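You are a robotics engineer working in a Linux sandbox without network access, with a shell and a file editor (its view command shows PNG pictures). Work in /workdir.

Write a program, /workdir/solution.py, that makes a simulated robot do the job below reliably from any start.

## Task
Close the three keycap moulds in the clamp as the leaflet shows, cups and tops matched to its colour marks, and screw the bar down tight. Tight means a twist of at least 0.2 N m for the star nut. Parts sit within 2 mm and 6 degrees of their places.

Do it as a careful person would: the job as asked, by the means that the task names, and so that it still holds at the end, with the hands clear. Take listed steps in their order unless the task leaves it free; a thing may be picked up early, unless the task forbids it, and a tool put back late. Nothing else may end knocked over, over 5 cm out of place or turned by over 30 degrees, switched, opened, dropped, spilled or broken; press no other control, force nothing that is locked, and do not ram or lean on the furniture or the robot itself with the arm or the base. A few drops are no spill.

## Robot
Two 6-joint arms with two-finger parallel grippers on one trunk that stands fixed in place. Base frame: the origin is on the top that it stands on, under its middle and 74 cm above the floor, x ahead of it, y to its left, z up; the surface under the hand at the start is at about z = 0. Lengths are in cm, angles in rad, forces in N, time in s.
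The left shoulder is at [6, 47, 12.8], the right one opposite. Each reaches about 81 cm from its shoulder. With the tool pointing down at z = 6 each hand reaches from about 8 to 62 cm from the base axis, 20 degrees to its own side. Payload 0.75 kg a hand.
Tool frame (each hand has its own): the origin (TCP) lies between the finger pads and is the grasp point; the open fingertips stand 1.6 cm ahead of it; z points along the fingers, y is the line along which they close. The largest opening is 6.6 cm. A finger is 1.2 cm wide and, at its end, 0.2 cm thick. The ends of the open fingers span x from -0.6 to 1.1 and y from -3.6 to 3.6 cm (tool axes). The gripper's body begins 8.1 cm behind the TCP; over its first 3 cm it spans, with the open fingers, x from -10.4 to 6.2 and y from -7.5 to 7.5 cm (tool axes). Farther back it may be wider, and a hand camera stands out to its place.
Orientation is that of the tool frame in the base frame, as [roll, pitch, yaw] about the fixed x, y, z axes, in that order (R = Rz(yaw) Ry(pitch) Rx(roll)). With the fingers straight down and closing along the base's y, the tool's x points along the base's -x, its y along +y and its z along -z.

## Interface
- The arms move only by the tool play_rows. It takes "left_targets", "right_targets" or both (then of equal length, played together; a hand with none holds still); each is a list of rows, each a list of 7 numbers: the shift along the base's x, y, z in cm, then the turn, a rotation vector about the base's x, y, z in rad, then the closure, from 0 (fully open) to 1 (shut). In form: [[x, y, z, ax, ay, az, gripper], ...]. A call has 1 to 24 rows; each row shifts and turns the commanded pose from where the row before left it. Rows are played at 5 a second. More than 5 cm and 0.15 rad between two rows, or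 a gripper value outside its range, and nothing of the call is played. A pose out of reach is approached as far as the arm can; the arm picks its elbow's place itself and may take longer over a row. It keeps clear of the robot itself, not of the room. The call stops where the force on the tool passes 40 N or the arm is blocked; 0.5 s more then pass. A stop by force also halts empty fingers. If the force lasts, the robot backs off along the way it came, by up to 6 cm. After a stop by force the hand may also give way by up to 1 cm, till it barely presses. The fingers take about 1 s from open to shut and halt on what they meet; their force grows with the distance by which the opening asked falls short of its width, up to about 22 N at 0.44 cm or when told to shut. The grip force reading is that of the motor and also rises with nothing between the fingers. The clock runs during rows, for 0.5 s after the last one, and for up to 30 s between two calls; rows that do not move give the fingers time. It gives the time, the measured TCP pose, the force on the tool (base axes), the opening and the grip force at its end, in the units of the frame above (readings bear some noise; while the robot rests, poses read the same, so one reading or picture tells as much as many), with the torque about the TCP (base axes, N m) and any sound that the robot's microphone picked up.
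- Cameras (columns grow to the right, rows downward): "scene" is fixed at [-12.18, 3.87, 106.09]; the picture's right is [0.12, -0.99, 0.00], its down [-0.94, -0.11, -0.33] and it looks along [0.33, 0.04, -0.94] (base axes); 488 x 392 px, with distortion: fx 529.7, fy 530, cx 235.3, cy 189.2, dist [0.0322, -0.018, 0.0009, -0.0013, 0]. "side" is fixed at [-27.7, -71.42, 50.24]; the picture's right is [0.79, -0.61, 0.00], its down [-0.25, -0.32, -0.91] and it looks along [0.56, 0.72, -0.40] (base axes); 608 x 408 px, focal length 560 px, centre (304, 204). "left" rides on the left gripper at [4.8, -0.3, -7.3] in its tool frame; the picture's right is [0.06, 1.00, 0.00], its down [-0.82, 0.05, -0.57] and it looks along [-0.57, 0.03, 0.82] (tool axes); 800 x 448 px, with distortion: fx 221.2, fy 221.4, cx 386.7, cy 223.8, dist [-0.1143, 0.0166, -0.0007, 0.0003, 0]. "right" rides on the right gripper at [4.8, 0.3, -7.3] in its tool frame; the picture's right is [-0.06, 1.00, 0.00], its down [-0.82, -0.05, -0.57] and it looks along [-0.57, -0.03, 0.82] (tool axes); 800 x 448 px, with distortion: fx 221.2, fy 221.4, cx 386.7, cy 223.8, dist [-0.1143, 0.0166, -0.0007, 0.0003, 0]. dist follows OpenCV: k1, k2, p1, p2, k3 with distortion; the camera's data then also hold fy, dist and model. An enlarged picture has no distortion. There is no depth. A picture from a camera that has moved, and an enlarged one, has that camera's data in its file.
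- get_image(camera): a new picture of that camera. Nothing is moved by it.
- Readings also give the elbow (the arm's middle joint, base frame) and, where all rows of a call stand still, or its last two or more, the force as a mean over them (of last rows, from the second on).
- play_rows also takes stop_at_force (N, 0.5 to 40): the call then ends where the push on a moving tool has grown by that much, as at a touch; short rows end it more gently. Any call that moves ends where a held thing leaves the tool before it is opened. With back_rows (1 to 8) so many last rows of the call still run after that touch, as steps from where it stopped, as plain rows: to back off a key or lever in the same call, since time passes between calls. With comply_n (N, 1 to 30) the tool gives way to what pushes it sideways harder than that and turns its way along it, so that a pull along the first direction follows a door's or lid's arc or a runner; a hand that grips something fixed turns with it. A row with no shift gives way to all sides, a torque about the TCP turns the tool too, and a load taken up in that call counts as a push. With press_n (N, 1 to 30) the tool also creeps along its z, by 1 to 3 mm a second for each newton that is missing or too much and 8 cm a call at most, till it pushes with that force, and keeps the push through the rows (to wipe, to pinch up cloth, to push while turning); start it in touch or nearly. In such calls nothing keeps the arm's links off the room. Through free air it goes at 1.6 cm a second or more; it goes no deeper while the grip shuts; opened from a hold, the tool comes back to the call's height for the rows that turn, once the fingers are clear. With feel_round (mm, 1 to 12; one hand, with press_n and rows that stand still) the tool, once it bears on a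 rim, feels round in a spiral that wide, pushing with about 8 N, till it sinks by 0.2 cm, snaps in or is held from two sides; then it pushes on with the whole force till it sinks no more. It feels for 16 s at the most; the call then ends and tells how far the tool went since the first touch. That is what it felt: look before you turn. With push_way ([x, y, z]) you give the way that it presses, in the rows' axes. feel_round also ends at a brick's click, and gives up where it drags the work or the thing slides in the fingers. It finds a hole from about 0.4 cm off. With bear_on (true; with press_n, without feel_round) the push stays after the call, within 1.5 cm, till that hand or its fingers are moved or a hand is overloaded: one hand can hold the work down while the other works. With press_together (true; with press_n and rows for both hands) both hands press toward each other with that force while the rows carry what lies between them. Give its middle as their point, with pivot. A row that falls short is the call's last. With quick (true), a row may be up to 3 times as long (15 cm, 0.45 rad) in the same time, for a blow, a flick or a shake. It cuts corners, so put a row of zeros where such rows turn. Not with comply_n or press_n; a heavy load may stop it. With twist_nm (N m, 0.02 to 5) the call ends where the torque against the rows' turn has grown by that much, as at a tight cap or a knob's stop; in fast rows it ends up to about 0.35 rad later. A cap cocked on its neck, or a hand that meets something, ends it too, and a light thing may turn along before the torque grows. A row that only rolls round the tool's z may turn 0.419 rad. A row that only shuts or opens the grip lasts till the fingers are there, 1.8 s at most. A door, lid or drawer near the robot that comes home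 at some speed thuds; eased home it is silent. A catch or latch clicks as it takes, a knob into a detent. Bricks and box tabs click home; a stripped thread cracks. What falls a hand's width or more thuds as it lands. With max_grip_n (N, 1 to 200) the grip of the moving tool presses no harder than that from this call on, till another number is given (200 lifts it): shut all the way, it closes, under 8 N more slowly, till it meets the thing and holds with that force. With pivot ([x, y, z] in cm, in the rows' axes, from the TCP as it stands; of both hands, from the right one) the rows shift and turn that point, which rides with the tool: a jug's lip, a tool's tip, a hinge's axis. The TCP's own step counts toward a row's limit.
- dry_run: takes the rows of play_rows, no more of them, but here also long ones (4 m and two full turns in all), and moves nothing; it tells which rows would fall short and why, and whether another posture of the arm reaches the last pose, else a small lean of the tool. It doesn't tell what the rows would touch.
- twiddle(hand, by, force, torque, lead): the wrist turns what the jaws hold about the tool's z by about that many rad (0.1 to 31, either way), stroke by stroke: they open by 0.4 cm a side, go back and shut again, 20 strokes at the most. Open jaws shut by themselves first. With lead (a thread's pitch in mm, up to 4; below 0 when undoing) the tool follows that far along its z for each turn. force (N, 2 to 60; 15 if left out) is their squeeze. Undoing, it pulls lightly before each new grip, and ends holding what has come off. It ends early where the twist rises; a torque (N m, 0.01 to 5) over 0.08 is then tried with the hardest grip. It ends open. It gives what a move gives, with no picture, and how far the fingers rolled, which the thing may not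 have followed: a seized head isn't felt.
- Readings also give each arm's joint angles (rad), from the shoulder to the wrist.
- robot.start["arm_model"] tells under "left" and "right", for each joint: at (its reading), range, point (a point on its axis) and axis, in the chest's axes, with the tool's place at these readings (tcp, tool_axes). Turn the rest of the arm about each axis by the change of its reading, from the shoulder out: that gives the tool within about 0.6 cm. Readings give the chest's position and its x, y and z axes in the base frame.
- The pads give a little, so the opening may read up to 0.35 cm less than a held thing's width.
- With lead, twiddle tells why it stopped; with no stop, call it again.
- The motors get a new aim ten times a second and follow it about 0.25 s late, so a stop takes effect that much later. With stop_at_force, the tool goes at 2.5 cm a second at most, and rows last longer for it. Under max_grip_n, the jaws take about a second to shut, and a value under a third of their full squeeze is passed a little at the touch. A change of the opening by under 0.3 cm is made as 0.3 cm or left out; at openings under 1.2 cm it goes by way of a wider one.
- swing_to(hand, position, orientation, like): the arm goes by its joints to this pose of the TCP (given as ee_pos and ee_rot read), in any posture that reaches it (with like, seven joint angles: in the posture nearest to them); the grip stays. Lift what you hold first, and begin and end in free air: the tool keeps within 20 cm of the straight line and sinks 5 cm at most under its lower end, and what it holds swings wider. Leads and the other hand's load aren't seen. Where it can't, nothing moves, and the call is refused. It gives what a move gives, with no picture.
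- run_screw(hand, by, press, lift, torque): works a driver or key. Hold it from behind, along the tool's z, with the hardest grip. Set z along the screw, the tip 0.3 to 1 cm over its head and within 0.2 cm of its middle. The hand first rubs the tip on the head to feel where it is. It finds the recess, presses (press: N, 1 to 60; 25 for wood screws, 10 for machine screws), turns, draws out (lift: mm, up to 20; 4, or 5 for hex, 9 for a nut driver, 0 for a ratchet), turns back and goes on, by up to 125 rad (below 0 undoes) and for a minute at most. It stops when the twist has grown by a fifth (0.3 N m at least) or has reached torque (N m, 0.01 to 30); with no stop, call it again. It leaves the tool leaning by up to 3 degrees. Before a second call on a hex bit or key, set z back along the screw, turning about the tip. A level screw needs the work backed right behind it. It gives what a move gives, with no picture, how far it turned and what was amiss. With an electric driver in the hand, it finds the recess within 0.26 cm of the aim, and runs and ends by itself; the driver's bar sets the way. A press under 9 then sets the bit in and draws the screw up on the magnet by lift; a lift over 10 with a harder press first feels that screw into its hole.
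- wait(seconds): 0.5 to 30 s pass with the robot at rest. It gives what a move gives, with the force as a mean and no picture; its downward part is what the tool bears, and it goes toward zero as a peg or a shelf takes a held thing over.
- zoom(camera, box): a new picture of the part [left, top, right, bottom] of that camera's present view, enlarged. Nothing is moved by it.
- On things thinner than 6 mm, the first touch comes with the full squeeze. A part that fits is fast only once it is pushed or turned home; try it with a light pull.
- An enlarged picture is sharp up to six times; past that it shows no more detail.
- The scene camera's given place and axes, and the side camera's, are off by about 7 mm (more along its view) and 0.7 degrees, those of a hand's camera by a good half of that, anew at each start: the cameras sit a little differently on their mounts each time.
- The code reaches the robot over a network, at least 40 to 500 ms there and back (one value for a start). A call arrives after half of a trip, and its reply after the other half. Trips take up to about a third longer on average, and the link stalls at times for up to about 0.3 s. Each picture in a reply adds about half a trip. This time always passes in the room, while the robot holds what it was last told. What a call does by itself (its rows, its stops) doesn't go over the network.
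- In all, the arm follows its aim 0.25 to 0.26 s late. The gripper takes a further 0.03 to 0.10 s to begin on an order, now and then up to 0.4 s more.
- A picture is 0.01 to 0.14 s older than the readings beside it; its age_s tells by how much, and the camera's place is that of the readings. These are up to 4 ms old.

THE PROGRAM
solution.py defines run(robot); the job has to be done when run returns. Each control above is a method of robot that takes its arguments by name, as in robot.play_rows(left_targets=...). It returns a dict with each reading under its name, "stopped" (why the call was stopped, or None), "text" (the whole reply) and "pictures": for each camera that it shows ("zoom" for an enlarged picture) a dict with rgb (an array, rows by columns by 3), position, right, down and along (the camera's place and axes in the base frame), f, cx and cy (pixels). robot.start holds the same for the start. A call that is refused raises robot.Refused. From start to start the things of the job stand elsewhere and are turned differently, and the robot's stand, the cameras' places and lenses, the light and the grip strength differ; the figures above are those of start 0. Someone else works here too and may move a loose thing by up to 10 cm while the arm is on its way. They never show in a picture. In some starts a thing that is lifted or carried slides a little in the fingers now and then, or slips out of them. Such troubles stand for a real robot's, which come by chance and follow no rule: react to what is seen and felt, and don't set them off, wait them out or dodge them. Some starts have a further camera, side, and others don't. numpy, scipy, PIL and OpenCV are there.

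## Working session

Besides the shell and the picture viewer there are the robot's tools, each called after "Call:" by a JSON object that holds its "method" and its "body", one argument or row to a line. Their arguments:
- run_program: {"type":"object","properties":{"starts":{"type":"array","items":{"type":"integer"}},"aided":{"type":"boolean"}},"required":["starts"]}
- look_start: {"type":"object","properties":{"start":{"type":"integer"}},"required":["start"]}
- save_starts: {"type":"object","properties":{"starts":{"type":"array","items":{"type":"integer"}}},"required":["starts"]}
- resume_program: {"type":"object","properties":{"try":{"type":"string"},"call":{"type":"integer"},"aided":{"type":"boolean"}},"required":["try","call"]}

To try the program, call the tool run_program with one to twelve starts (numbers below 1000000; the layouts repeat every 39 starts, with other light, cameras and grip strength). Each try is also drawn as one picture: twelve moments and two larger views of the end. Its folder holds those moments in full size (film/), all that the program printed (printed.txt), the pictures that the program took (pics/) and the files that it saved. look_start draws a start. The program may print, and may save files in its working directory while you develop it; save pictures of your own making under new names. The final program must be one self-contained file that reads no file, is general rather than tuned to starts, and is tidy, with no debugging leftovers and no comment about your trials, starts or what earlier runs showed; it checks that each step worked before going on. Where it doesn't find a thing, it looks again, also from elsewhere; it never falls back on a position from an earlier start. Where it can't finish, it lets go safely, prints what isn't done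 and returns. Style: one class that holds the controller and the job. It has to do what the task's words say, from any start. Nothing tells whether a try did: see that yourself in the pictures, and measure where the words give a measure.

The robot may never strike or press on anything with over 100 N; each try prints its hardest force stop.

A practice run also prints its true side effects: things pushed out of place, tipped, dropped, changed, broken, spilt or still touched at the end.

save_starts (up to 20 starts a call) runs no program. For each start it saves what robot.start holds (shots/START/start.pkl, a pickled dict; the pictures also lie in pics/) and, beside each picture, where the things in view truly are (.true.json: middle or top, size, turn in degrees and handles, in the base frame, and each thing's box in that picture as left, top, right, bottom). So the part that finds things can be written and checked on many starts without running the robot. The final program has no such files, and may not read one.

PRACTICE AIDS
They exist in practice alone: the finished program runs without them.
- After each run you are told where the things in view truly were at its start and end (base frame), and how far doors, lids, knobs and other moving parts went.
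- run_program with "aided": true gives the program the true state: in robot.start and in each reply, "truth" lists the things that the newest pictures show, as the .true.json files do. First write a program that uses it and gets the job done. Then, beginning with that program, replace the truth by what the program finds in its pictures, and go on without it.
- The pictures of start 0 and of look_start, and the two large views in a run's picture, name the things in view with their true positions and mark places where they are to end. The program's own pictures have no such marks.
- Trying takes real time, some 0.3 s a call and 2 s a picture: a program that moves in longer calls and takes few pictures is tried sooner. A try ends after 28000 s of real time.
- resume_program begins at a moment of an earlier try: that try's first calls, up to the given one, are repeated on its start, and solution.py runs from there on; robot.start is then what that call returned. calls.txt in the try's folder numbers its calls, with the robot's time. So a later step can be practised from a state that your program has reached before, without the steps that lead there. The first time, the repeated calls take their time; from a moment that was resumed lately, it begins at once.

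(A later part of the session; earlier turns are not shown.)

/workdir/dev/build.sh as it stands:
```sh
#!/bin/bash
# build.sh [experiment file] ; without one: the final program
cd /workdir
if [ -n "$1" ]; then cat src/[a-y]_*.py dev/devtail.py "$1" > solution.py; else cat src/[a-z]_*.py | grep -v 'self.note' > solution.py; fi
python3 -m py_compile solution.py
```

View /tmp/a.png

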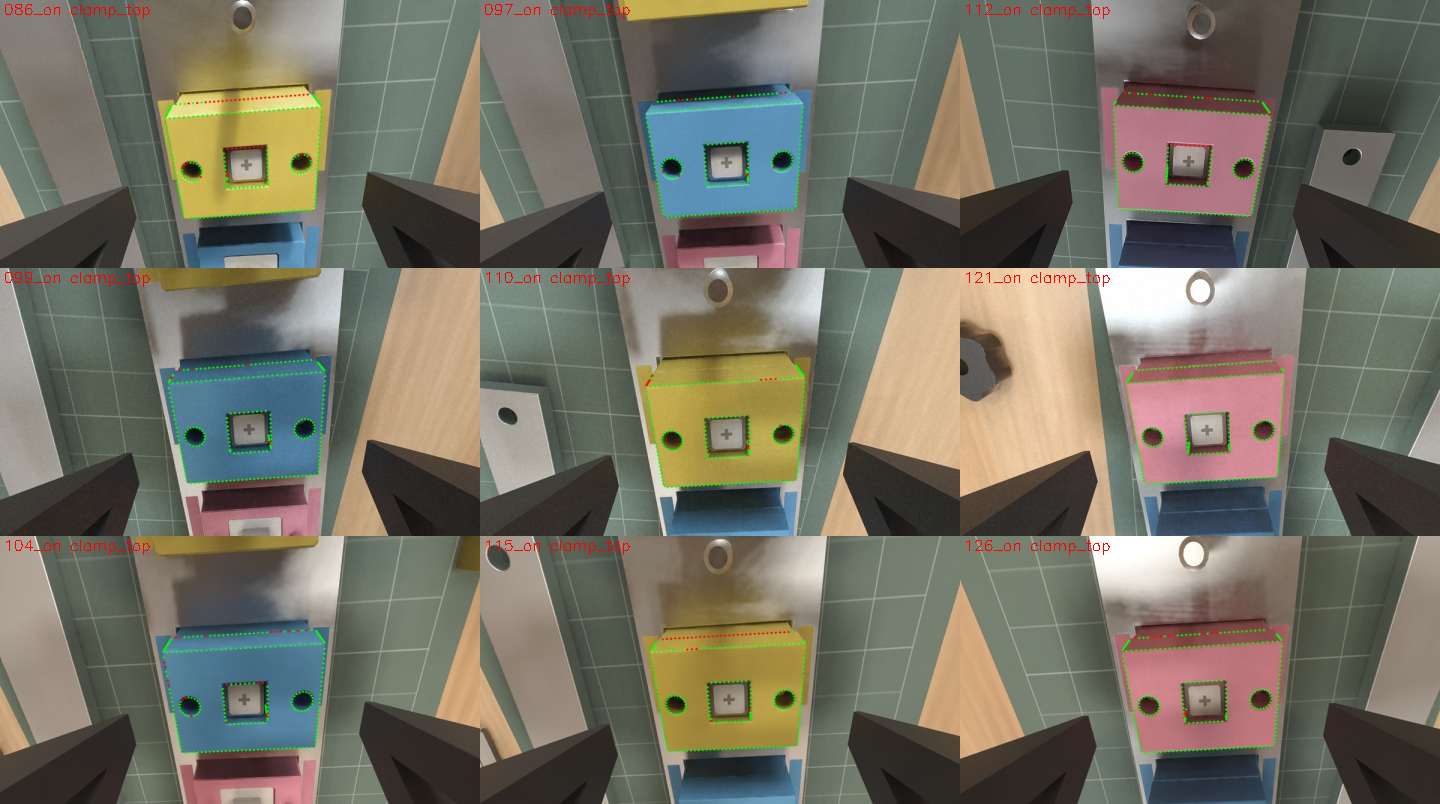

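```bash
cd /workdir && dev/build.sh && cmp solution.py final_v2.py && grep -nE "note\(|checkpoint|pickle|open\(|Dev" solution.py; python3 -m pyflakes solution.py 2>&1 | head; awk 'length>124' solution.py | wc -l; wc -l solution.py; head -30 solution.py
```

```text
python3.13: No module named pyflakes
0
1708 solution.py
"""Closes three keycap moulds in their clamp and screws the pressure bar down.

Lengths are in cm, angles in rad. Poses are 4 x 4 matrices. Every part is known by its shape,
which is laid onto the edges in the cameras' pictures.
"""
from functools import lru_cache
from itertools import combinations, permutations, product
from types import SimpleNamespace as Record

import cv2
import numpy as np
from scipy.spatial import ConvexHull
from scipy.spatial.transform import Rotation


# ---------------------------------------------------------------- poses

def pose(position=(0, 0, 0), rotation=None):
    matrix = np.eye(4)
    matrix[:3, 3] = position
    if rotation is not None:
        matrix[:3, :3] = rotation
    return matrix


def turn(vector):
    return Rotation.from_rotvec(vector).as_matrix()


def turn_of(matrix):
```

Call:
{"method": "run_program", "body": {
  "starts": [123,124,125,126,127,129,130,131,132,133,134,135]
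}}

```text
start 123: the program ran to its end; ended at 1735 s after 1244 calls; force stops 0; side effects: none; picture: runs/065_start123/film.png
truly, at the start (base frame, cm): mould clamp middle [22.7, 11.5, 3.5], turned -92.0 degrees; mould cup middle [8.1, 8.8, 1.4], turned -105.0 degrees; mould cup middle [7.2, 23.7, 1.4], turned -88.0 degrees; mould cup middle [25.2, 46.7, 1.4], turned -156.0 degrees; stem core middle [24.5, 32.8, 1.2], turned 44.0 degrees; stem core middle [15.5, -3.2, 1.2], turned -1.0 degrees; stem core middle [19.0, 27.3, 1.2], turned 31.0 degrees; mould top middle [40.2, -19.3, 0.8], turned 7.0 degrees; mould top middle [29.6, -25.7, 0.8], turned -24.0 degrees; mould top middle [39.7, -0.1, 0.8], turned 46.0 degrees; pressure bar middle [32.2, 3.1, 0.5], turned -94.0 degrees; star nut middle [30.6, 30.4, 0.7], turned 97.0 degrees; star nut middle [24.3, -11.8, 0.7], turned 174.0 degrees; mould leaflet middle [47.4, 34.4, 13.3], turned -88.0 degrees; volume knob middle [34.2, 55.1, 0.8], turned -90.0 degrees; pad keycap middle [29.4, 55.1, 0.6], turned -88.0 degrees
truly, at the end (base frame, cm): mould clamp middle [22.3, 11.6, 3.5], turned -93.0 degrees; mould cup middle [22.3, 11.7, 2.2], turned 87.0 degrees; mould cup middle [22.0, 5.6, 2.2], turned -93.0 degrees; mould cup middle [22.6, 17.6, 2.2], turned 87.0 degrees; stem core middle [22.6, 17.6, 3.1], turned -3.0 degrees; stem core middle [22.0, 5.6, 3.1], turned -3.0 degrees; stem core middle [22.3, 11.6, 3.1], turned -3.0 degrees; mould top middle [22.0, 5.6, 3.8], turned 87.0 degrees; mould top middle [22.6, 17.6, 3.8], turned -93.0 degrees; mould top middle [22.3, 11.6, 3.8], turned -93.0 degrees; pressure bar middle [22.3, 11.6, 5.1], turned -93.0 degrees; star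 nut middle [22.8, 21.8, 6.2], turned 86.0 degrees; star nut middle [21.7, 1.4, 6.2], turned 146.0 degrees; pad switch middle [19.8, 55.1, 0.8], turned -94.0 degrees; pad switch middle [24.6, 59.9, 0.8], turned -92.0 degrees; pad switch middle [19.8, 59.9, 0.8], turned -86.0 degrees
The moulds are closed and both nuts are tight.

start 124: the program ran to its end; ended at 2060 s after 1301 calls; force stops 0; side effects: none; picture: runs/065_start124/film.png
truly, at the start (base frame, cm): mould clamp middle [21.1, -4.5, 3.5], turned -101.0 degrees; mould cup middle [20.6, -22.7, 1.4], turned -10.0 degrees; mould cup middle [9.5, -7.8, 1.4], turned -161.0 degrees; mould cup middle [8.5, 4.9, 1.4], turned 54.0 degrees; stem core middle [31.2, -15.5, 1.2], turned 86.0 degrees; stem core middle [16.5, 12.7, 1.2], turned 3.0 degrees; stem core middle [28.1, -20.9, 1.2], turned -164.0 degrees; mould top middle [29.3, -34.2, 0.8], turned 177.0 degrees; mould top middle [38.6, -42.1, 0.8], turned 96.0 degrees; mould top middle [9.9, -25.6, 0.8], turned -78.0 degrees; pressure bar middle [31.9, -0.3, 0.5], turned -93.0 degrees; star nut middle [24.0, 12.5, 0.7], turned 130.0 degrees; star nut middle [16.1, -34.9, 0.7], turned 124.0 degrees; pad keycap middle [34.2, 44.9, 0.6], turned -93.0 degrees; pad keycap middle [34.2, 49.7, 0.6], turned -87.0 degrees; volume knob middle [34.2, 40.1, 0.8], turned -90.0 degrees
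truly, at the end (base frame, cm): mould clamp middle [19.8, -4.2, 3.5], turned -98.0 degrees; mould cup middle [19.7, -4.2, 2.2], turned 82.0 degrees; mould cup middle [18.9, -10.1, 2.2], turned -98.0 degrees; mould cup middle [20.6, 1.7, 2.2], turned -98.0 degrees; stem core middle [19.7, -4.2, 3.1], turned 82.0 degrees; stem core middle [20.6, 1.7, 3.1], turned -8.0 degrees; stem core middle [18.9, -10.1, 3.1], turned -98.0 degrees; mould top middle [18.9, -10.1, 3.8], turned -98.0 degrees; mould top middle [20.6, 1.7, 3.8], turned 82.0 degrees; mould top middle [19.7, -4.2, 3.8], turned -98.0 degrees; pressure bar middle [19.8, -4.1, 5.1], turned -98.0 degrees; star nut middle [21.3, 5.9, 6.2], turned 32.0 degrees; star nut middle [18.3, -14.3, 6.3], turned 33.0 degrees; pad switch middle [24.6, 54.5, 0.8], turned -89.0 degrees; pad switch middle [19.8, 54.5, 0.8], turned -96.0 degrees; pad switch middle [24.6, 49.7, 0.8], turned -84.0 degrees
Trying again: the cup is not where it was.
The moulds are closed and both nuts are tight.

start 125: the program ran to its end; ended at 1477 s after 1209 calls; force stops 0; side effects: none; picture: runs/065_start125/film.png
truly, at the start (base frame, cm): mould clamp middle [23.6, 1.4, 3.5], turned -78.0 degrees; mould cup middle [13.1, -9.0, 1.4], turned 173.0 degrees; mould cup middle [13.4, 1.2, 1.4], turned 159.0 degrees; mould cup middle [18.0, 26.5, 1.4], turned -48.0 degrees; stem core middle [25.0, 33.2, 1.2], turned 70.0 degrees; stem core middle [7.2, 4.4, 1.2], turned -31.0 degrees; stem core middle [40.5, 15.1, 1.2], turned 135.0 degrees; mould top middle [44.3, -16.7, 0.8], turned -27.0 degrees; mould top middle [13.6, -26.8, 0.8], turned -144.0 degrees; mould top middle [6.9, -12.1, 0.8], turned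 165.0 degrees; pressure bar middle [33.9, -7.9, 0.5], turned -94.0 degrees; star nut middle [18.6, 17.1, 0.7], turned 104.0 degrees; star nut middle [18.1, -15.1, 0.7], turned -150.0 degrees; mould leaflet middle [54.3, 14.6, 13.3], turned -89.0 degrees; volume knob middle [34.2, 45.1, 0.8], turned -90.0 degrees; pad keycap middle [29.4, 45.1, 0.6], turned -88.0 degrees
truly, at the end (base frame, cm): mould clamp middle [23.3, 1.6, 3.5], turned -79.0 degrees; mould cup middle [23.3, 1.7, 2.2], turned -79.0 degrees; mould cup middle [24.5, -4.2, 2.2], turned -78.0 degrees; mould cup middle [22.1, 7.6, 2.2], turned -79.0 degrees; stem core middle [22.1, 7.5, 3.1], turned 12.0 degrees; stem core middle [24.5, -4.2, 3.1], turned 12.0 degrees; stem core middle [23.3, 1.6, 3.1], turned -168.0 degrees; mould top middle [24.5, -4.2, 3.8], turned 102.0 degrees; mould top middle [22.1, 7.5, 3.8], turned 102.0 degrees; mould top middle [23.3, 1.6, 3.8], turned 102.0 degrees; pressure bar middle [23.3, 1.6, 5.1], turned -78.0 degrees; star nut middle [21.2, 11.6, 6.2], turned -45.0 degrees; star nut middle [25.3, -8.4, 6.2], turned 175.0 degrees; pad switch middle [24.6, 54.7, 0.8], turned -84.0 degrees; pad switch middle [19.8, 54.7, 0.8], turned -91.0 degrees; pad switch middle [24.6, 59.5, 0.8], turned -89.0 degrees
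Trying again: the core is not where it was.
The moulds are closed and both nuts are tight.

start 126: the program ran to its end; ended at 1404 s after 1164 calls; force stops 0; side effects: none; picture: runs/065_start126/film.png
truly, at the start (base frame, cm): mould clamp middle [25.0, 0.0, 3.5], turned -90.0 degrees; mould cup middle [22.2, 21.5, 1.4], turned -127.0 degrees; mould cup middle [29.6, 35.1, 1.4], turned -96.0 degrees; mould cup middle [29.8, 22.6, 1.4], turned 148.0 degrees; stem core middle [17.4, 29.3, 1.2], turned 131.0 degrees; stem core middle [42.4, -9.6, 1.2], turned -84.0 degrees; stem core middle [15.5, -0.8, 1.2], turned 139.0 degrees; mould top middle [39.5, -35.2, 0.8], turned -90.0 degrees; mould top middle [13.8, -9.6, 0.8], turned -161.0 degrees; mould top middle [7.9, -17.3, 0.8], turned 105.0 degrees; pressure bar middle [32.2, -3.4, 0.5], turned -89.0 degrees; star nut middle [13.5, 5.1, 0.7], turned -58.0 degrees; star nut middle [12.5, -23.5, 0.7], turned 36.0 degrees; mould leaflet middle [48.7, 15.0, 13.3], turned -89.0 degrees
truly, at the end (base frame, cm): mould clamp middle [24.2, 0.3, 3.5], turned -92.0 degrees; mould cup middle [24.2, 0.2, 2.2], turned -92.0 degrees; mould cup middle [24.1, -5.7, 2.2], turned 89.0 degrees; mould cup middle [24.4, 6.2, 2.2], turned 88.0 degrees; stem core middle [24.3, 6.3, 3.1], turned 88.0 degrees; stem core middle [24.1, -5.7, 3.1], turned 89.0 degrees; stem core middle [24.3, 0.3, 3.1], turned 178.0 degrees; mould top middle [24.1, -5.6, 3.8], turned -91.0 degrees; mould top middle [24.3, 6.3, 3.8], turned 88.0 degrees; mould top middle [24.2, 0.3, 3.8], turned -92.0 degrees; pressure bar middle [24.2, 0.4, 5.1], turned -91.0 degrees; star nut middle [24.5, 10.5, 6.2], turned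 -78.0 degrees; star nut middle [24.0, -9.9, 6.3], turned -86.0 degrees; pad switch middle [19.8, 54.7, 0.8], turned -91.0 degrees; pad switch middle [24.6, 54.7, 0.8], turned -84.0 degrees; pad switch middle [19.8, 59.5, 0.8], turned -96.0 degrees
The moulds are closed and both nuts are tight.

start 127: the program ran to its end; ended at 1706 s after 1178 calls; force stops 0; side effects: none; picture: runs/065_start127/film.png
truly, at the start (base frame, cm): mould clamp middle [25.1, -2.6, 3.5], turned -81.0 degrees; mould cup middle [12.6, -0.6, 1.4], turned 26.0 degrees; mould cup middle [24.0, 23.5, 1.4], turned -7.0 degrees; mould cup middle [33.2, 13.7, 1.4], turned -61.0 degrees; stem core middle [18.5, 25.3, 1.2], turned -131.0 degrees; stem core middle [32.5, -26.2, 1.2], turned -44.0 degrees; stem core middle [21.5, -18.6, 1.2], turned 171.0 degrees; mould top middle [4.8, -20.2, 0.8], turned 84.0 degrees; mould top middle [5.6, -10.7, 0.8], turned -121.0 degrees; mould top middle [13.6, 10.7, 0.8], turned -128.0 degrees; pressure bar middle [34.2, -3.1, 0.5], turned -93.0 degrees; star nut middle [5.4, 22.2, 0.7], turned 59.0 degrees; star nut middle [41.8, -32.7, 0.7], turned -109.0 degrees; mould leaflet middle [49.3, 21.2, 13.3], turned -92.0 degrees; green t-shirt middle [69.7, -30.0, 0.2], its own corners (two of the hem, then the upper outer ends) [[87.9, -16.5, 0.2], [87.9, -43.4, 0.5], [60.9, -50.9, 0.3], [60.9, -9.1, 0.3]], the middle of its top edge [53.6, -30.0, 0.2], 100% lying open; volume knob middle [34.2, 45.1, 0.8], turned -90.0 degrees
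truly, at the end (base frame, cm): mould clamp middle [24.5, -1.6, 3.5], turned -82.0 degrees; mould cup middle [24.5, -1.6, 2.2], turned 98.0 degrees; mould cup middle [25.3, -7.5, 2.2], turned 98.0 degrees; mould cup middle [23.6, 4.3, 2.2], turned -82.0 degrees; stem core middle [23.6, 4.3, 3.1], turned -172.0 degrees; stem core middle [25.3, -7.5, 3.1], turned 8.0 degrees; stem core middle [24.5, -1.6, 3.1], turned -172.0 degrees; mould top middle [25.3, -7.5, 3.8], turned 98.0 degrees; mould top middle [23.6, 4.4, 3.8], turned 98.0 degrees; mould top middle [24.5, -1.6, 3.8], turned 98.0 degrees; pressure bar middle [24.4, -1.5, 5.1], turned -82.0 degrees; star nut middle [23.1, 8.5, 6.2], turned 43.0 degrees; star nut middle [25.9, -11.7, 6.3], turned -124.0 degrees; pad switch middle [24.6, 54.7, 0.8], turned -84.0 degrees; pad switch middle [19.8, 54.7, 0.8], turned -91.0 degrees; pad switch middle [24.6, 59.5, 0.8], turned -89.0 degrees
The moulds are closed and both nuts are tight.

start 129: the program ran to its end; ended at 1923 s after 1435 calls; force stops 0; side effects: none; picture: runs/065_start129/film.png
truly, at the start (base frame, cm): mould clamp middle [19.9, -9.3, 3.5], turned 90.0 degrees; mould cup middle [12.3, 20.1, 1.4], turned -154.0 degrees; mould cup middle [8.3, -6.8, 1.4], turned -122.0 degrees; mould cup middle [20.5, 13.0, 1.4], turned 171.0 degrees; stem core middle [35.1, -31.7, 1.2], turned 59.0 degrees; stem core middle [11.3, -34.9, 1.2], turned -171.0 degrees; stem core middle [41.2, -24.8, 1.2], turned 77.0 degrees; mould top middle [49.4, -24.1, 0.8], turned -117.0 degrees; mould top middle [23.0, -48.0, 0.8], turned -54.0 degrees; mould top middle [28.9, -27.3, 0.8], turned -83.0 degrees; pressure bar middle [27.9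, -8.2, 0.5], turned -91.0 degrees; star nut middle [28.4, 16.3, 0.7], turned 57.0 degrees; star nut middle [15.7, -26.9, 0.7], turned -79.0 degrees; pad keycap middle [34.2, 44.7, 0.6], turned -87.0 degrees; pad keycap middle [34.2, 49.5, 0.6], turned -94.0 degrees; pad keycap middle [34.2, 39.9, 0.6], turned -93.0 degrees
truly, at the end (base frame, cm): mould clamp middle [20.0, -9.1, 3.5], turned 90.0 degrees; mould cup middle [20.0, -9.1, 2.2], turned 90.0 degrees; mould cup middle [19.9, -3.1, 2.2], turned 90.0 degrees; mould cup middle [20.0, -15.1, 2.2], turned -90.0 degrees; stem core middle [20.1, -9.1, 3.1], turned 90.0 degrees; stem core middle [20.0, -15.1, 3.1], turned -90.0 degrees; stem core middle [19.9, -3.1, 3.1], turned -90.0 degrees; mould top middle [19.9, -3.1, 3.8], turned 91.0 degrees; mould top middle [20.0, -15.1, 3.8], turned 90.0 degrees; mould top middle [20.1, -9.1, 3.8], turned -90.0 degrees; pressure bar middle [20.0, -9.2, 5.1], turned -90.0 degrees; star nut middle [19.9, 1.1, 6.3], turned -99.0 degrees; star nut middle [20.0, -19.3, 6.2], turned -47.0 degrees; thumb nut middle [19.8, 59.0, 0.5], turned -90.0 degrees; pad switch middle [19.8, 49.5, 0.8], turned -96.0 degrees; pad switch middle [24.6, 49.5, 0.8], turned -89.0 degrees
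The moulds are closed and both nuts are tight.

start 130: the program ran to its end; ended at 1556 s after 1256 calls; force stops 0; side effects: none; picture: runs/065_start130/film.png
truly, at the start (base frame, cm): mould clamp middle [26.1, -1.2, 3.5], turned -88.0 degrees; mould cup middle [18.3, 30.2, 1.4], turned 48.0 degrees; mould cup middle [21.9, 20.1, 1.4], turned 94.0 degrees; mould cup middle [28.2, 26.2, 1.4], turned 93.0 degrees; stem core middle [11.3, -9.6, 1.2], turned 46.0 degrees; stem core middle [41.7, -17.3, 1.2], turned -178.0 degrees; stem core middle [7.6, -5.0, 1.2], turned -104.0 degrees; mould top middle [28.0, -39.5, 0.8], turned 110.0 degrees; mould top middle [32.1, -27.0, 0.8], turned 132.0 degrees; mould top middle [20.2, -20.5, 0.8], turned 139.0 degrees; pressure bar middle [33.8, 4.5, 0.5], turned -87.0 degrees; star nut middle [11.7, 14.8, 0.7], turned -136.0 degrees; star nut middle [35.9, -12.4, 0.7], turned 62.0 degrees; mould leaflet middle [48.8, 18.6, 13.3], turned -94.0 degrees; volume knob middle [34.2, 45.1, 0.8], turned -90.0 degrees; pad keycap middle [29.4, 45.1, 0.6], turned -88.0 degrees
truly, at the end (base frame, cm): mould clamp middle [25.3, -1.3, 3.5], turned -91.0 degrees; mould cup middle [25.4, -1.3, 2.2], turned 90.0 degrees; mould cup middle [25.3, -7.3, 2.2], turned 90.0 degrees; mould cup middle [25.4, 4.7, 2.2], turned 90.0 degrees; stem core middle [25.4, -1.3, 3.1], turned 90.0 degrees; stem core middle [25.4, -7.3, 3.1], turned -90.0 degrees; stem core middle [25.4, 4.7, 3.1], turned 0.0 degrees; mould top middle [25.4, -7.3, 3.8], turned 90.0 degrees; mould top middle [25.4, 4.7, 3.8], turned 90.0 degrees; mould top middle [25.4, -1.3, 3.8], turned 90.0 degrees; pressure bar middle [25.4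, -1.3, 5.1], turned -91.0 degrees; star nut middle [25.4, 8.9, 6.3], turned -53.0 degrees; star nut middle [25.2, -11.5, 6.2], turned -33.0 degrees; pad switch middle [24.6, 54.7, 0.8], turned -84.0 degrees; pad switch middle [19.8, 54.7, 0.8], turned -91.0 degrees; pad switch middle [24.6, 59.5, 0.8], turned -89.0 degrees
Trying again: the cup is not where it was.
Trying again: the fingers have not got round the core.
Trying again: the clamp is not where it was.
The moulds are closed and both nuts are tight.

start 131: the program ran to its end; ended at 1994 s after 1238 calls; force stops 0; side effects: none; picture: runs/065_start131/film.png
truly, at the start (base frame, cm): mould clamp middle [26.2, 7.2, 3.5], turned -93.0 degrees; mould cup middle [14.2, -3.8, 1.4], turned -27.0 degrees; mould cup middle [30.0, 34.6, 1.4], turned 36.0 degrees; mould cup middle [18.7, 27.9, 1.4], turned -142.0 degrees; stem core middle [12.1, 17.4, 1.2], turned 50.0 degrees; stem core middle [28.9, 25.1, 1.2], turned 16.0 degrees; stem core middle [25.0, -10.0, 1.2], turned -144.0 degrees; mould top middle [29.0, -27.8, 0.8], turned 64.0 degrees; mould top middle [19.1, -18.3, 0.8], turned -27.0 degrees; mould top middle [30.1, -16.4, 0.8], turned -53.0 degrees; pressure bar middle [34.3, 11.6, 0.5], turned -91.0 degrees; star nut middle [24.7, 42.8, 0.7], turned -14.0 degrees; star nut middle [42.0, -4.7, 0.7], turned 78.0 degrees; mould leaflet middle [49.1, 31.9, 13.3], turned -86.0 degrees; green t-shirt middle [69.7, -20.0, 0.2], its own corners (two of the hem, then the upper outer ends) [[87.9, -6.5, 0.2], [87.9, -33.4, 0.5], [60.9, -40.9, 0.3], [60.9, 0.9, 0.3]], the middle of its top edge [53.6, -20.0, 0.2], 100% lying open
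truly, at the end (base frame, cm): mould clamp middle [25.4, 6.6, 3.5], turned -94.0 degrees; mould cup middle [25.4, 6.6, 2.2], turned -94.0 degrees; mould cup middle [25.0, 0.6, 2.2], turned 85.0 degrees; mould cup middle [25.9, 12.6, 2.2], turned -94.0 degrees; stem core middle [25.4, 6.5, 3.1], turned -4.0 degrees; stem core middle [25.9, 12.6, 3.1], turned -4.0 degrees; stem core middle [25.0, 0.6, 3.1], turned 85.0 degrees; mould top middle [25.0, 0.6, 3.8], turned 85.0 degrees; mould top middle [26.0, 12.6, 3.8], turned -94.0 degrees; mould top middle [25.4, 6.5, 3.8], turned -94.0 degrees; pressure bar middle [25.5, 6.5, 5.1], turned 86.0 degrees; star nut middle [26.2, 16.7, 6.2], turned -95.0 degrees; star nut middle [24.7, -3.6, 6.2], turned 34.0 degrees; pad switch middle [19.8, 55.1, 0.8], turned -94.0 degrees; pad switch middle [19.8, 59.9, 0.8], turned -86.0 degrees; pad switch middle [24.6, 59.9, 0.8], turned -92.0 degrees
The moulds are closed and both nuts are tight.

start 132: the program ran to its end; ended at 1807 s after 1285 calls; force stops 0; side effects: none; picture: runs/065_start132/film.png
truly, at the start (base frame, cm): mould clamp middle [22.6, -2.7, 3.5], turned -78.0 degrees; mould cup middle [12.1, 10.2, 1.4], turned -135.0 degrees; mould cup middle [24.1, 33.7, 1.4], turned 105.0 degrees; mould cup middle [6.2, 20.3, 1.4], turned 176.0 degrees; stem core middle [38.0, -10.0, 1.2], turned -32.0 degrees; stem core middle [50.1, -10.3, 1.2], turned 72.0 degrees; stem core middle [44.8, -12.3, 1.2], turned -3.0 degrees; mould top middle [28.1, -21.0, 0.8], turned -136.0 degrees; mould top middle [11.0, -11.0, 0.8], turned -78.0 degrees; mould top middle [49.5, -29.2, 0.8], turned -72.0 degrees; pressure bar middle [32.6, -2.5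, 0.5], turned 94.0 degrees; star nut middle [32.1, 36.5, 0.7], turned 88.0 degrees; star nut middle [33.6, -30.4, 0.7], turned 102.0 degrees; mould leaflet middle [49.7, 16.2, 13.3], turned -95.0 degrees
truly, at the end (base frame, cm): mould clamp middle [21.5, -1.8, 3.5], turned -80.0 degrees; mould cup middle [21.5, -1.8, 2.2], turned 100.0 degrees; mould cup middle [22.5, -7.7, 2.2], turned 100.0 degrees; mould cup middle [20.5, 4.1, 2.2], turned 100.0 degrees; stem core middle [21.5, -1.8, 3.1], turned -80.0 degrees; stem core middle [22.6, -7.7, 3.1], turned -80.0 degrees; stem core middle [20.5, 4.1, 3.1], turned -170.0 degrees; mould top middle [22.6, -7.7, 3.8], turned -80.0 degrees; mould top middle [20.5, 4.1, 3.8], turned -80.0 degrees; mould top middle [21.5, -1.8, 3.8], turned -80.0 degrees; pressure bar middle [21.5, -1.8, 5.1], turned 100.0 degrees; star nut middle [19.8, 8.3, 6.2], turned 101.0 degrees; star nut middle [23.2, -11.8, 6.2], turned 100.0 degrees; pad switch middle [24.6, 54.7, 0.8], turned -84.0 degrees; pad switch middle [19.8, 54.7, 0.8], turned -91.0 degrees; pad switch middle [24.6, 59.5, 0.8], turned -89.0 degrees
The moulds are closed and both nuts are tight.

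start 133: the program ran to its end; ended at 1715 s after 1075 calls; force stops 0; side effects: none; picture: runs/065_start133/film.png
truly, at the start (base frame, cm): mould clamp middle [26.2, 8.6, 3.5], turned -87.0 degrees; mould cup middle [21.5, 25.1, 1.4], turned -95.0 degrees; mould cup middle [9.3, 24.2, 1.4], turned -76.0 degrees; mould cup middle [27.9, 32.3, 1.4], turned 36.0 degrees; stem core middle [18.2, 4.9, 1.2], turned 36.0 degrees; stem core middle [20.5, 30.1, 1.2], turned 90.0 degrees; stem core middle [17.3, 37.4, 1.2], turned -87.0 degrees; mould top middle [32.7, -13.2, 0.8], turned -155.0 degrees; mould top middle [16.5, 17.7, 0.8], turned 148.0 degrees; mould top middle [39.3, -24.4, 0.8], turned 89.0 degrees; pressure bar middle [33.5, 10.0, 0.5], turned -90.0 degrees; star nut middle [27.4, 44.6, 0.7], turned -176.0 degrees; star nut middle [10.9, -3.1, 0.7], turned 107.0 degrees; mould leaflet middle [49.0, 28.0, 13.3], turned -94.0 degrees; volume knob middle [34.2, 55.1, 0.8], turned -90.0 degrees; pad keycap middle [29.4, 55.1, 0.6], turned -88.0 degrees
truly, at the end (base frame, cm): mould clamp middle [25.4, 8.4, 3.5], turned -90.0 degrees; mould cup middle [25.4, 8.4, 2.2], turned -90.0 degrees; mould cup middle [25.4, 2.4, 2.2], turned -90.0 degrees; mould cup middle [25.5, 14.4, 2.2], turned -90.0 degrees; stem core middle [25.4, 2.3, 3.1], turned 0.0 degrees; stem core middle [25.3, 8.3, 3.1], turned 90.0 degrees; stem core middle [25.5, 14.4, 3.1], turned 180.0 degrees; mould top middle [25.4, 2.4, 3.8], turned 90.0 degrees; mould top middle [25.5, 14.3, 3.8], turned 90.0 degrees; mould top middle [25.3, 8.3, 3.8], turned 90.0 degrees; pressure bar middle [25.5, 8.3, 5.1], turned -90.0 degrees; star nut middle [25.5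, 18.6, 6.3], turned 125.0 degrees; star nut middle [25.3, -1.8, 6.2], turned 150.0 degrees; pad switch middle [19.8, 55.1, 0.8], turned -94.0 degrees; pad switch middle [19.8, 59.9, 0.8], turned -86.0 degrees; pad switch middle [24.6, 59.9, 0.8], turned -92.0 degrees
The moulds are closed and both nuts are tight.

start 134: the program ran to its end; ended at 1995 s after 1164 calls; force stops 0; side effects: none; picture: runs/065_start134/film.png
truly, at the start (base frame, cm): mould clamp middle [22.8, -1.7, 3.5], turned -89.0 degrees; mould cup middle [29.9, 31.3, 1.4], turned -43.0 degrees; mould cup middle [12.6, -2.2, 1.4], turned 44.0 degrees; mould cup middle [26.1, 16.4, 1.4], turned -126.0 degrees; stem core middle [34.0, 20.1, 1.2], turned -21.0 degrees; stem core middle [49.0, -3.5, 1.2], turned -53.0 degrees; stem core middle [37.2, -18.6, 1.2], turned -35.0 degrees; mould top middle [23.8, -30.9, 0.8], turned -136.0 degrees; mould top middle [30.4, -19.7, 0.8], turned 120.0 degrees; mould top middle [43.2, -26.3, 0.8], turned 4.0 degrees; pressure bar middle [33.3, -0.6, 0.5], turned -86.0 degrees; star nut middle [17.5, 13.8, 0.7], turned -84.0 degrees; star nut middle [6.6, -14.0, 0.7], turned 78.0 degrees; mould leaflet middle [47.2, 22.4, 13.3], turned -89.0 degrees; green t-shirt middle [69.6, -30.0, 0.2], its own corners (two of the hem, then the upper outer ends) [[87.9, -16.5, 0.2], [87.8, -43.4, 0.5], [60.9, -50.9, 0.3], [60.9, -9.1, 0.3]], the middle of its top edge [53.6, -30.0, 0.2], 100% lying open
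truly, at the end (base frame, cm): mould clamp middle [21.8, -1.4, 3.5], turned -91.0 degrees; mould cup middle [21.7, -1.4, 2.2], turned -91.0 degrees; mould cup middle [21.7, -7.3, 2.2], turned 89.0 degrees; mould cup middle [21.9, 4.6, 2.2], turned -91.0 degrees; stem core middle [21.9, 4.6, 3.1], turned -1.0 degrees; stem core middle [21.7, -7.3, 3.1], turned 179.0 degrees; stem core middle [21.7, -1.4, 3.1], turned -1.0 degrees; mould top middle [21.7, -7.3, 3.8], turned -91.0 degrees; mould top middle [21.8, 4.6, 3.8], turned -91.0 degrees; mould top middle [21.7, -1.4, 3.8], turned 89.0 degrees; pressure bar middle [21.8, -1.3, 5.1], turned -91.0 degrees; star nut middle [22.0, 8.8, 6.2], turned -138.0 degrees; star nut middle [21.5, -11.6, 6.3], turned -59.0 degrees; pad switch middle [19.8, 54.7, 0.8], turned -91.0 degrees; pad switch middle [24.6, 54.7, 0.8], turned -84.0 degrees; pad switch middle [19.8, 59.5, 0.8], turned -96.0 degrees
The moulds are closed and both nuts are tight.

start 135: the program ran to its end; ended at 827 s after 556 calls; force stops 0; side effects: none; picture: runs/065_start135/film.png
truly, at the start (base frame, cm): mould clamp middle [22.5, 7.1, 3.5], turned -84.0 degrees; mould cup middle [15.9, 28.1, 1.4], turned 155.0 degrees; mould cup middle [23.8, 25.0, 1.4], turned -104.0 degrees; mould cup middle [4.5, 26.3, 1.4], turned -38.0 degrees; stem core middle [17.3, 41.0, 1.2], turned 171.0 degrees; stem core middle [14.4, 9.0, 1.2], turned 11.0 degrees; stem core middle [30.2, 27.5, 1.2], turned -153.0 degrees; mould top middle [7.5, 13.4, 0.8], turned 108.0 degrees; mould top middle [36.9, -11.9, 0.8], turned 7.0 degrees; mould top middle [11.8, -8.7, 0.8], turned -61.0 degrees; pressure bar middle [31.9, 9.5,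 0.5], turned -91.0 degrees; star nut middle [26.9, 32.3, 0.7], turned -98.0 degrees; star nut middle [37.3, 0.0, 0.7], turned 103.0 degrees; mould leaflet middle [47.6, 26.5, 13.3], turned -87.0 degrees; pad keycap middle [29.4, 55.1, 0.6], turned -88.0 degrees; volume knob middle [34.2, 55.1, 0.8], turned -90.0 degrees
truly, at the end (base frame, cm): mould clamp middle [22.5, 7.1, 3.5], turned -84.0 degrees; mould cup middle [22.5, 7.1, 2.2], turned 96.0 degrees; mould cup middle [23.2, 1.1, 2.2], turned -84.0 degrees; mould cup middle [21.8, 14.7, 2.9], turned -88.0 degrees; stem core middle [22.6, 12.4, 4.2], turned -123.0 degrees; stem core middle [23.2, 1.2, 3.1], turned 6.0 degrees; stem core middle [22.5, 7.2, 3.1], turned -174.0 degrees; mould top middle [23.2, 1.1, 3.8], turned 96.0 degrees; mould top middle [23.2, 11.1, 3.9], turned 51.0 degrees; mould top middle [22.5, 7.1, 3.8], turned -84.0 degrees; pressure bar middle [31.9, 9.5, 0.5], turned -91.0 degrees; star nut middle [26.9, 32.3, 0.7], turned -98.0 degrees; star nut middle [37.3, 0.0, 0.7], turned 103.0 degrees; pad switch middle [19.8, 55.1, 0.8], turned -94.0 degrees; pad switch middle [19.8, 59.9, 0.8], turned -86.0 degrees; pad switch middle [24.6, 59.9, 0.8], turned -92.0 degrees
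Trying again: the top is not where it was.
Giving up: a top is nowhere to be seen.
Not done: a top is not in its place; a bar is not in its place; a nut is not in its place; a nut is not in its place; a nut is not known to be tight; a nut is not known to be tight.
```

```bash
cd /workdir; ls; cmp solution.py final_v2.py && echo same; wc -l solution.py src/*.py; ls runs | tail -15; ls runs/065_start135; ls runs/065_start135/pics | wc -l; tail -60 runs/065_start135/calls.txt | cut -c1-220
```

```text
__pycache__
dev
final_v1.py
final_v2.py
pics
runs
shots
solution.py
src
src_old1
src_old2
src_old3
src_old4
src_old5
start0
same
  1708 solution.py
   206 src/a_geometry.py
   194 src/b_parts.py
   166 src/c_pictures.py
    95 src/d_finding.py
   296 src/e_control.py
   193 src/f_survey.py
   100 src/g_plan.py
   300 src/h_parts.py
   125 src/i_nuts.py
    56 src/j_job.py
     4 src/z_run.py
  3443 total
064_start120
064_start121
064_start122
065_start123
065_start124
065_start125
065_start126
065_start127
065_start129
065_start130
065_start131
065_start132
065_start133
065_start134
065_start135
calls.txt
film
film.png
pics
printed.txt
solution.py
238
497 720.4 s play_rows
498 720.7 s zoom
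499 724.2 s play_rows
500 725.5 s play_rows
501 725.9 s zoom
502 728.8 s play_rows
503 730.0 s play_rows
504 731.3 s play_rows
505 735.2 s play_rows
506 736.4 s play_rows
507 736.7 s zoom
508 741.3 s play_rows
509 742.5 s play_rows
510 748.3 s play_rows
511 749.6 s play_rows
512 750.8 s play_rows
513 752.1 s play_rows
514 752.4 s zoom
515 759.0 s play_rows
516 760.3 s play_rows
517 761.5 s play_rows
518 762.8 s play_rows
519 768.5 s play_rows
520 770.5 s play_rows
521 771.8 s play_rows
522 772.1 s zoom
523 778.7 s play_rows
524 780.7 s play_rows
525 782.0 s play_rows
526 784.6 s play_rows
527 785.9 s play_rows
528 786.2 s zoom
529 789.6 s play_rows
530 790.9 s play_rows
531 792.1 s play_rows
532 796.1 s play_rows
533 797.4 s play_rows
534 797.8 s zoom
535 801.3 s play_rows
536 802.5 s play_rows
537 802.9 s zoom
538 807.5 s play_rows
539 807.9 s zoom
540 813.8 s play_rows
541 815.0 s play_rows
542 815.3 s zoom
543 818.8 s play_rows
544 820.0 s play_rows
545 821.2 s play_rows
546 821.6 s zoom
547 822.1 s zoom
548 822.6 s zoom
549 823.1 s zoom
550 823.7 s zoom
551 824.2 s zoom
552 824.7 s zoom
553 825.2 s zoom
554 825.7 s zoom
555 826.2 s zoom
556 826.8 s zoom
```

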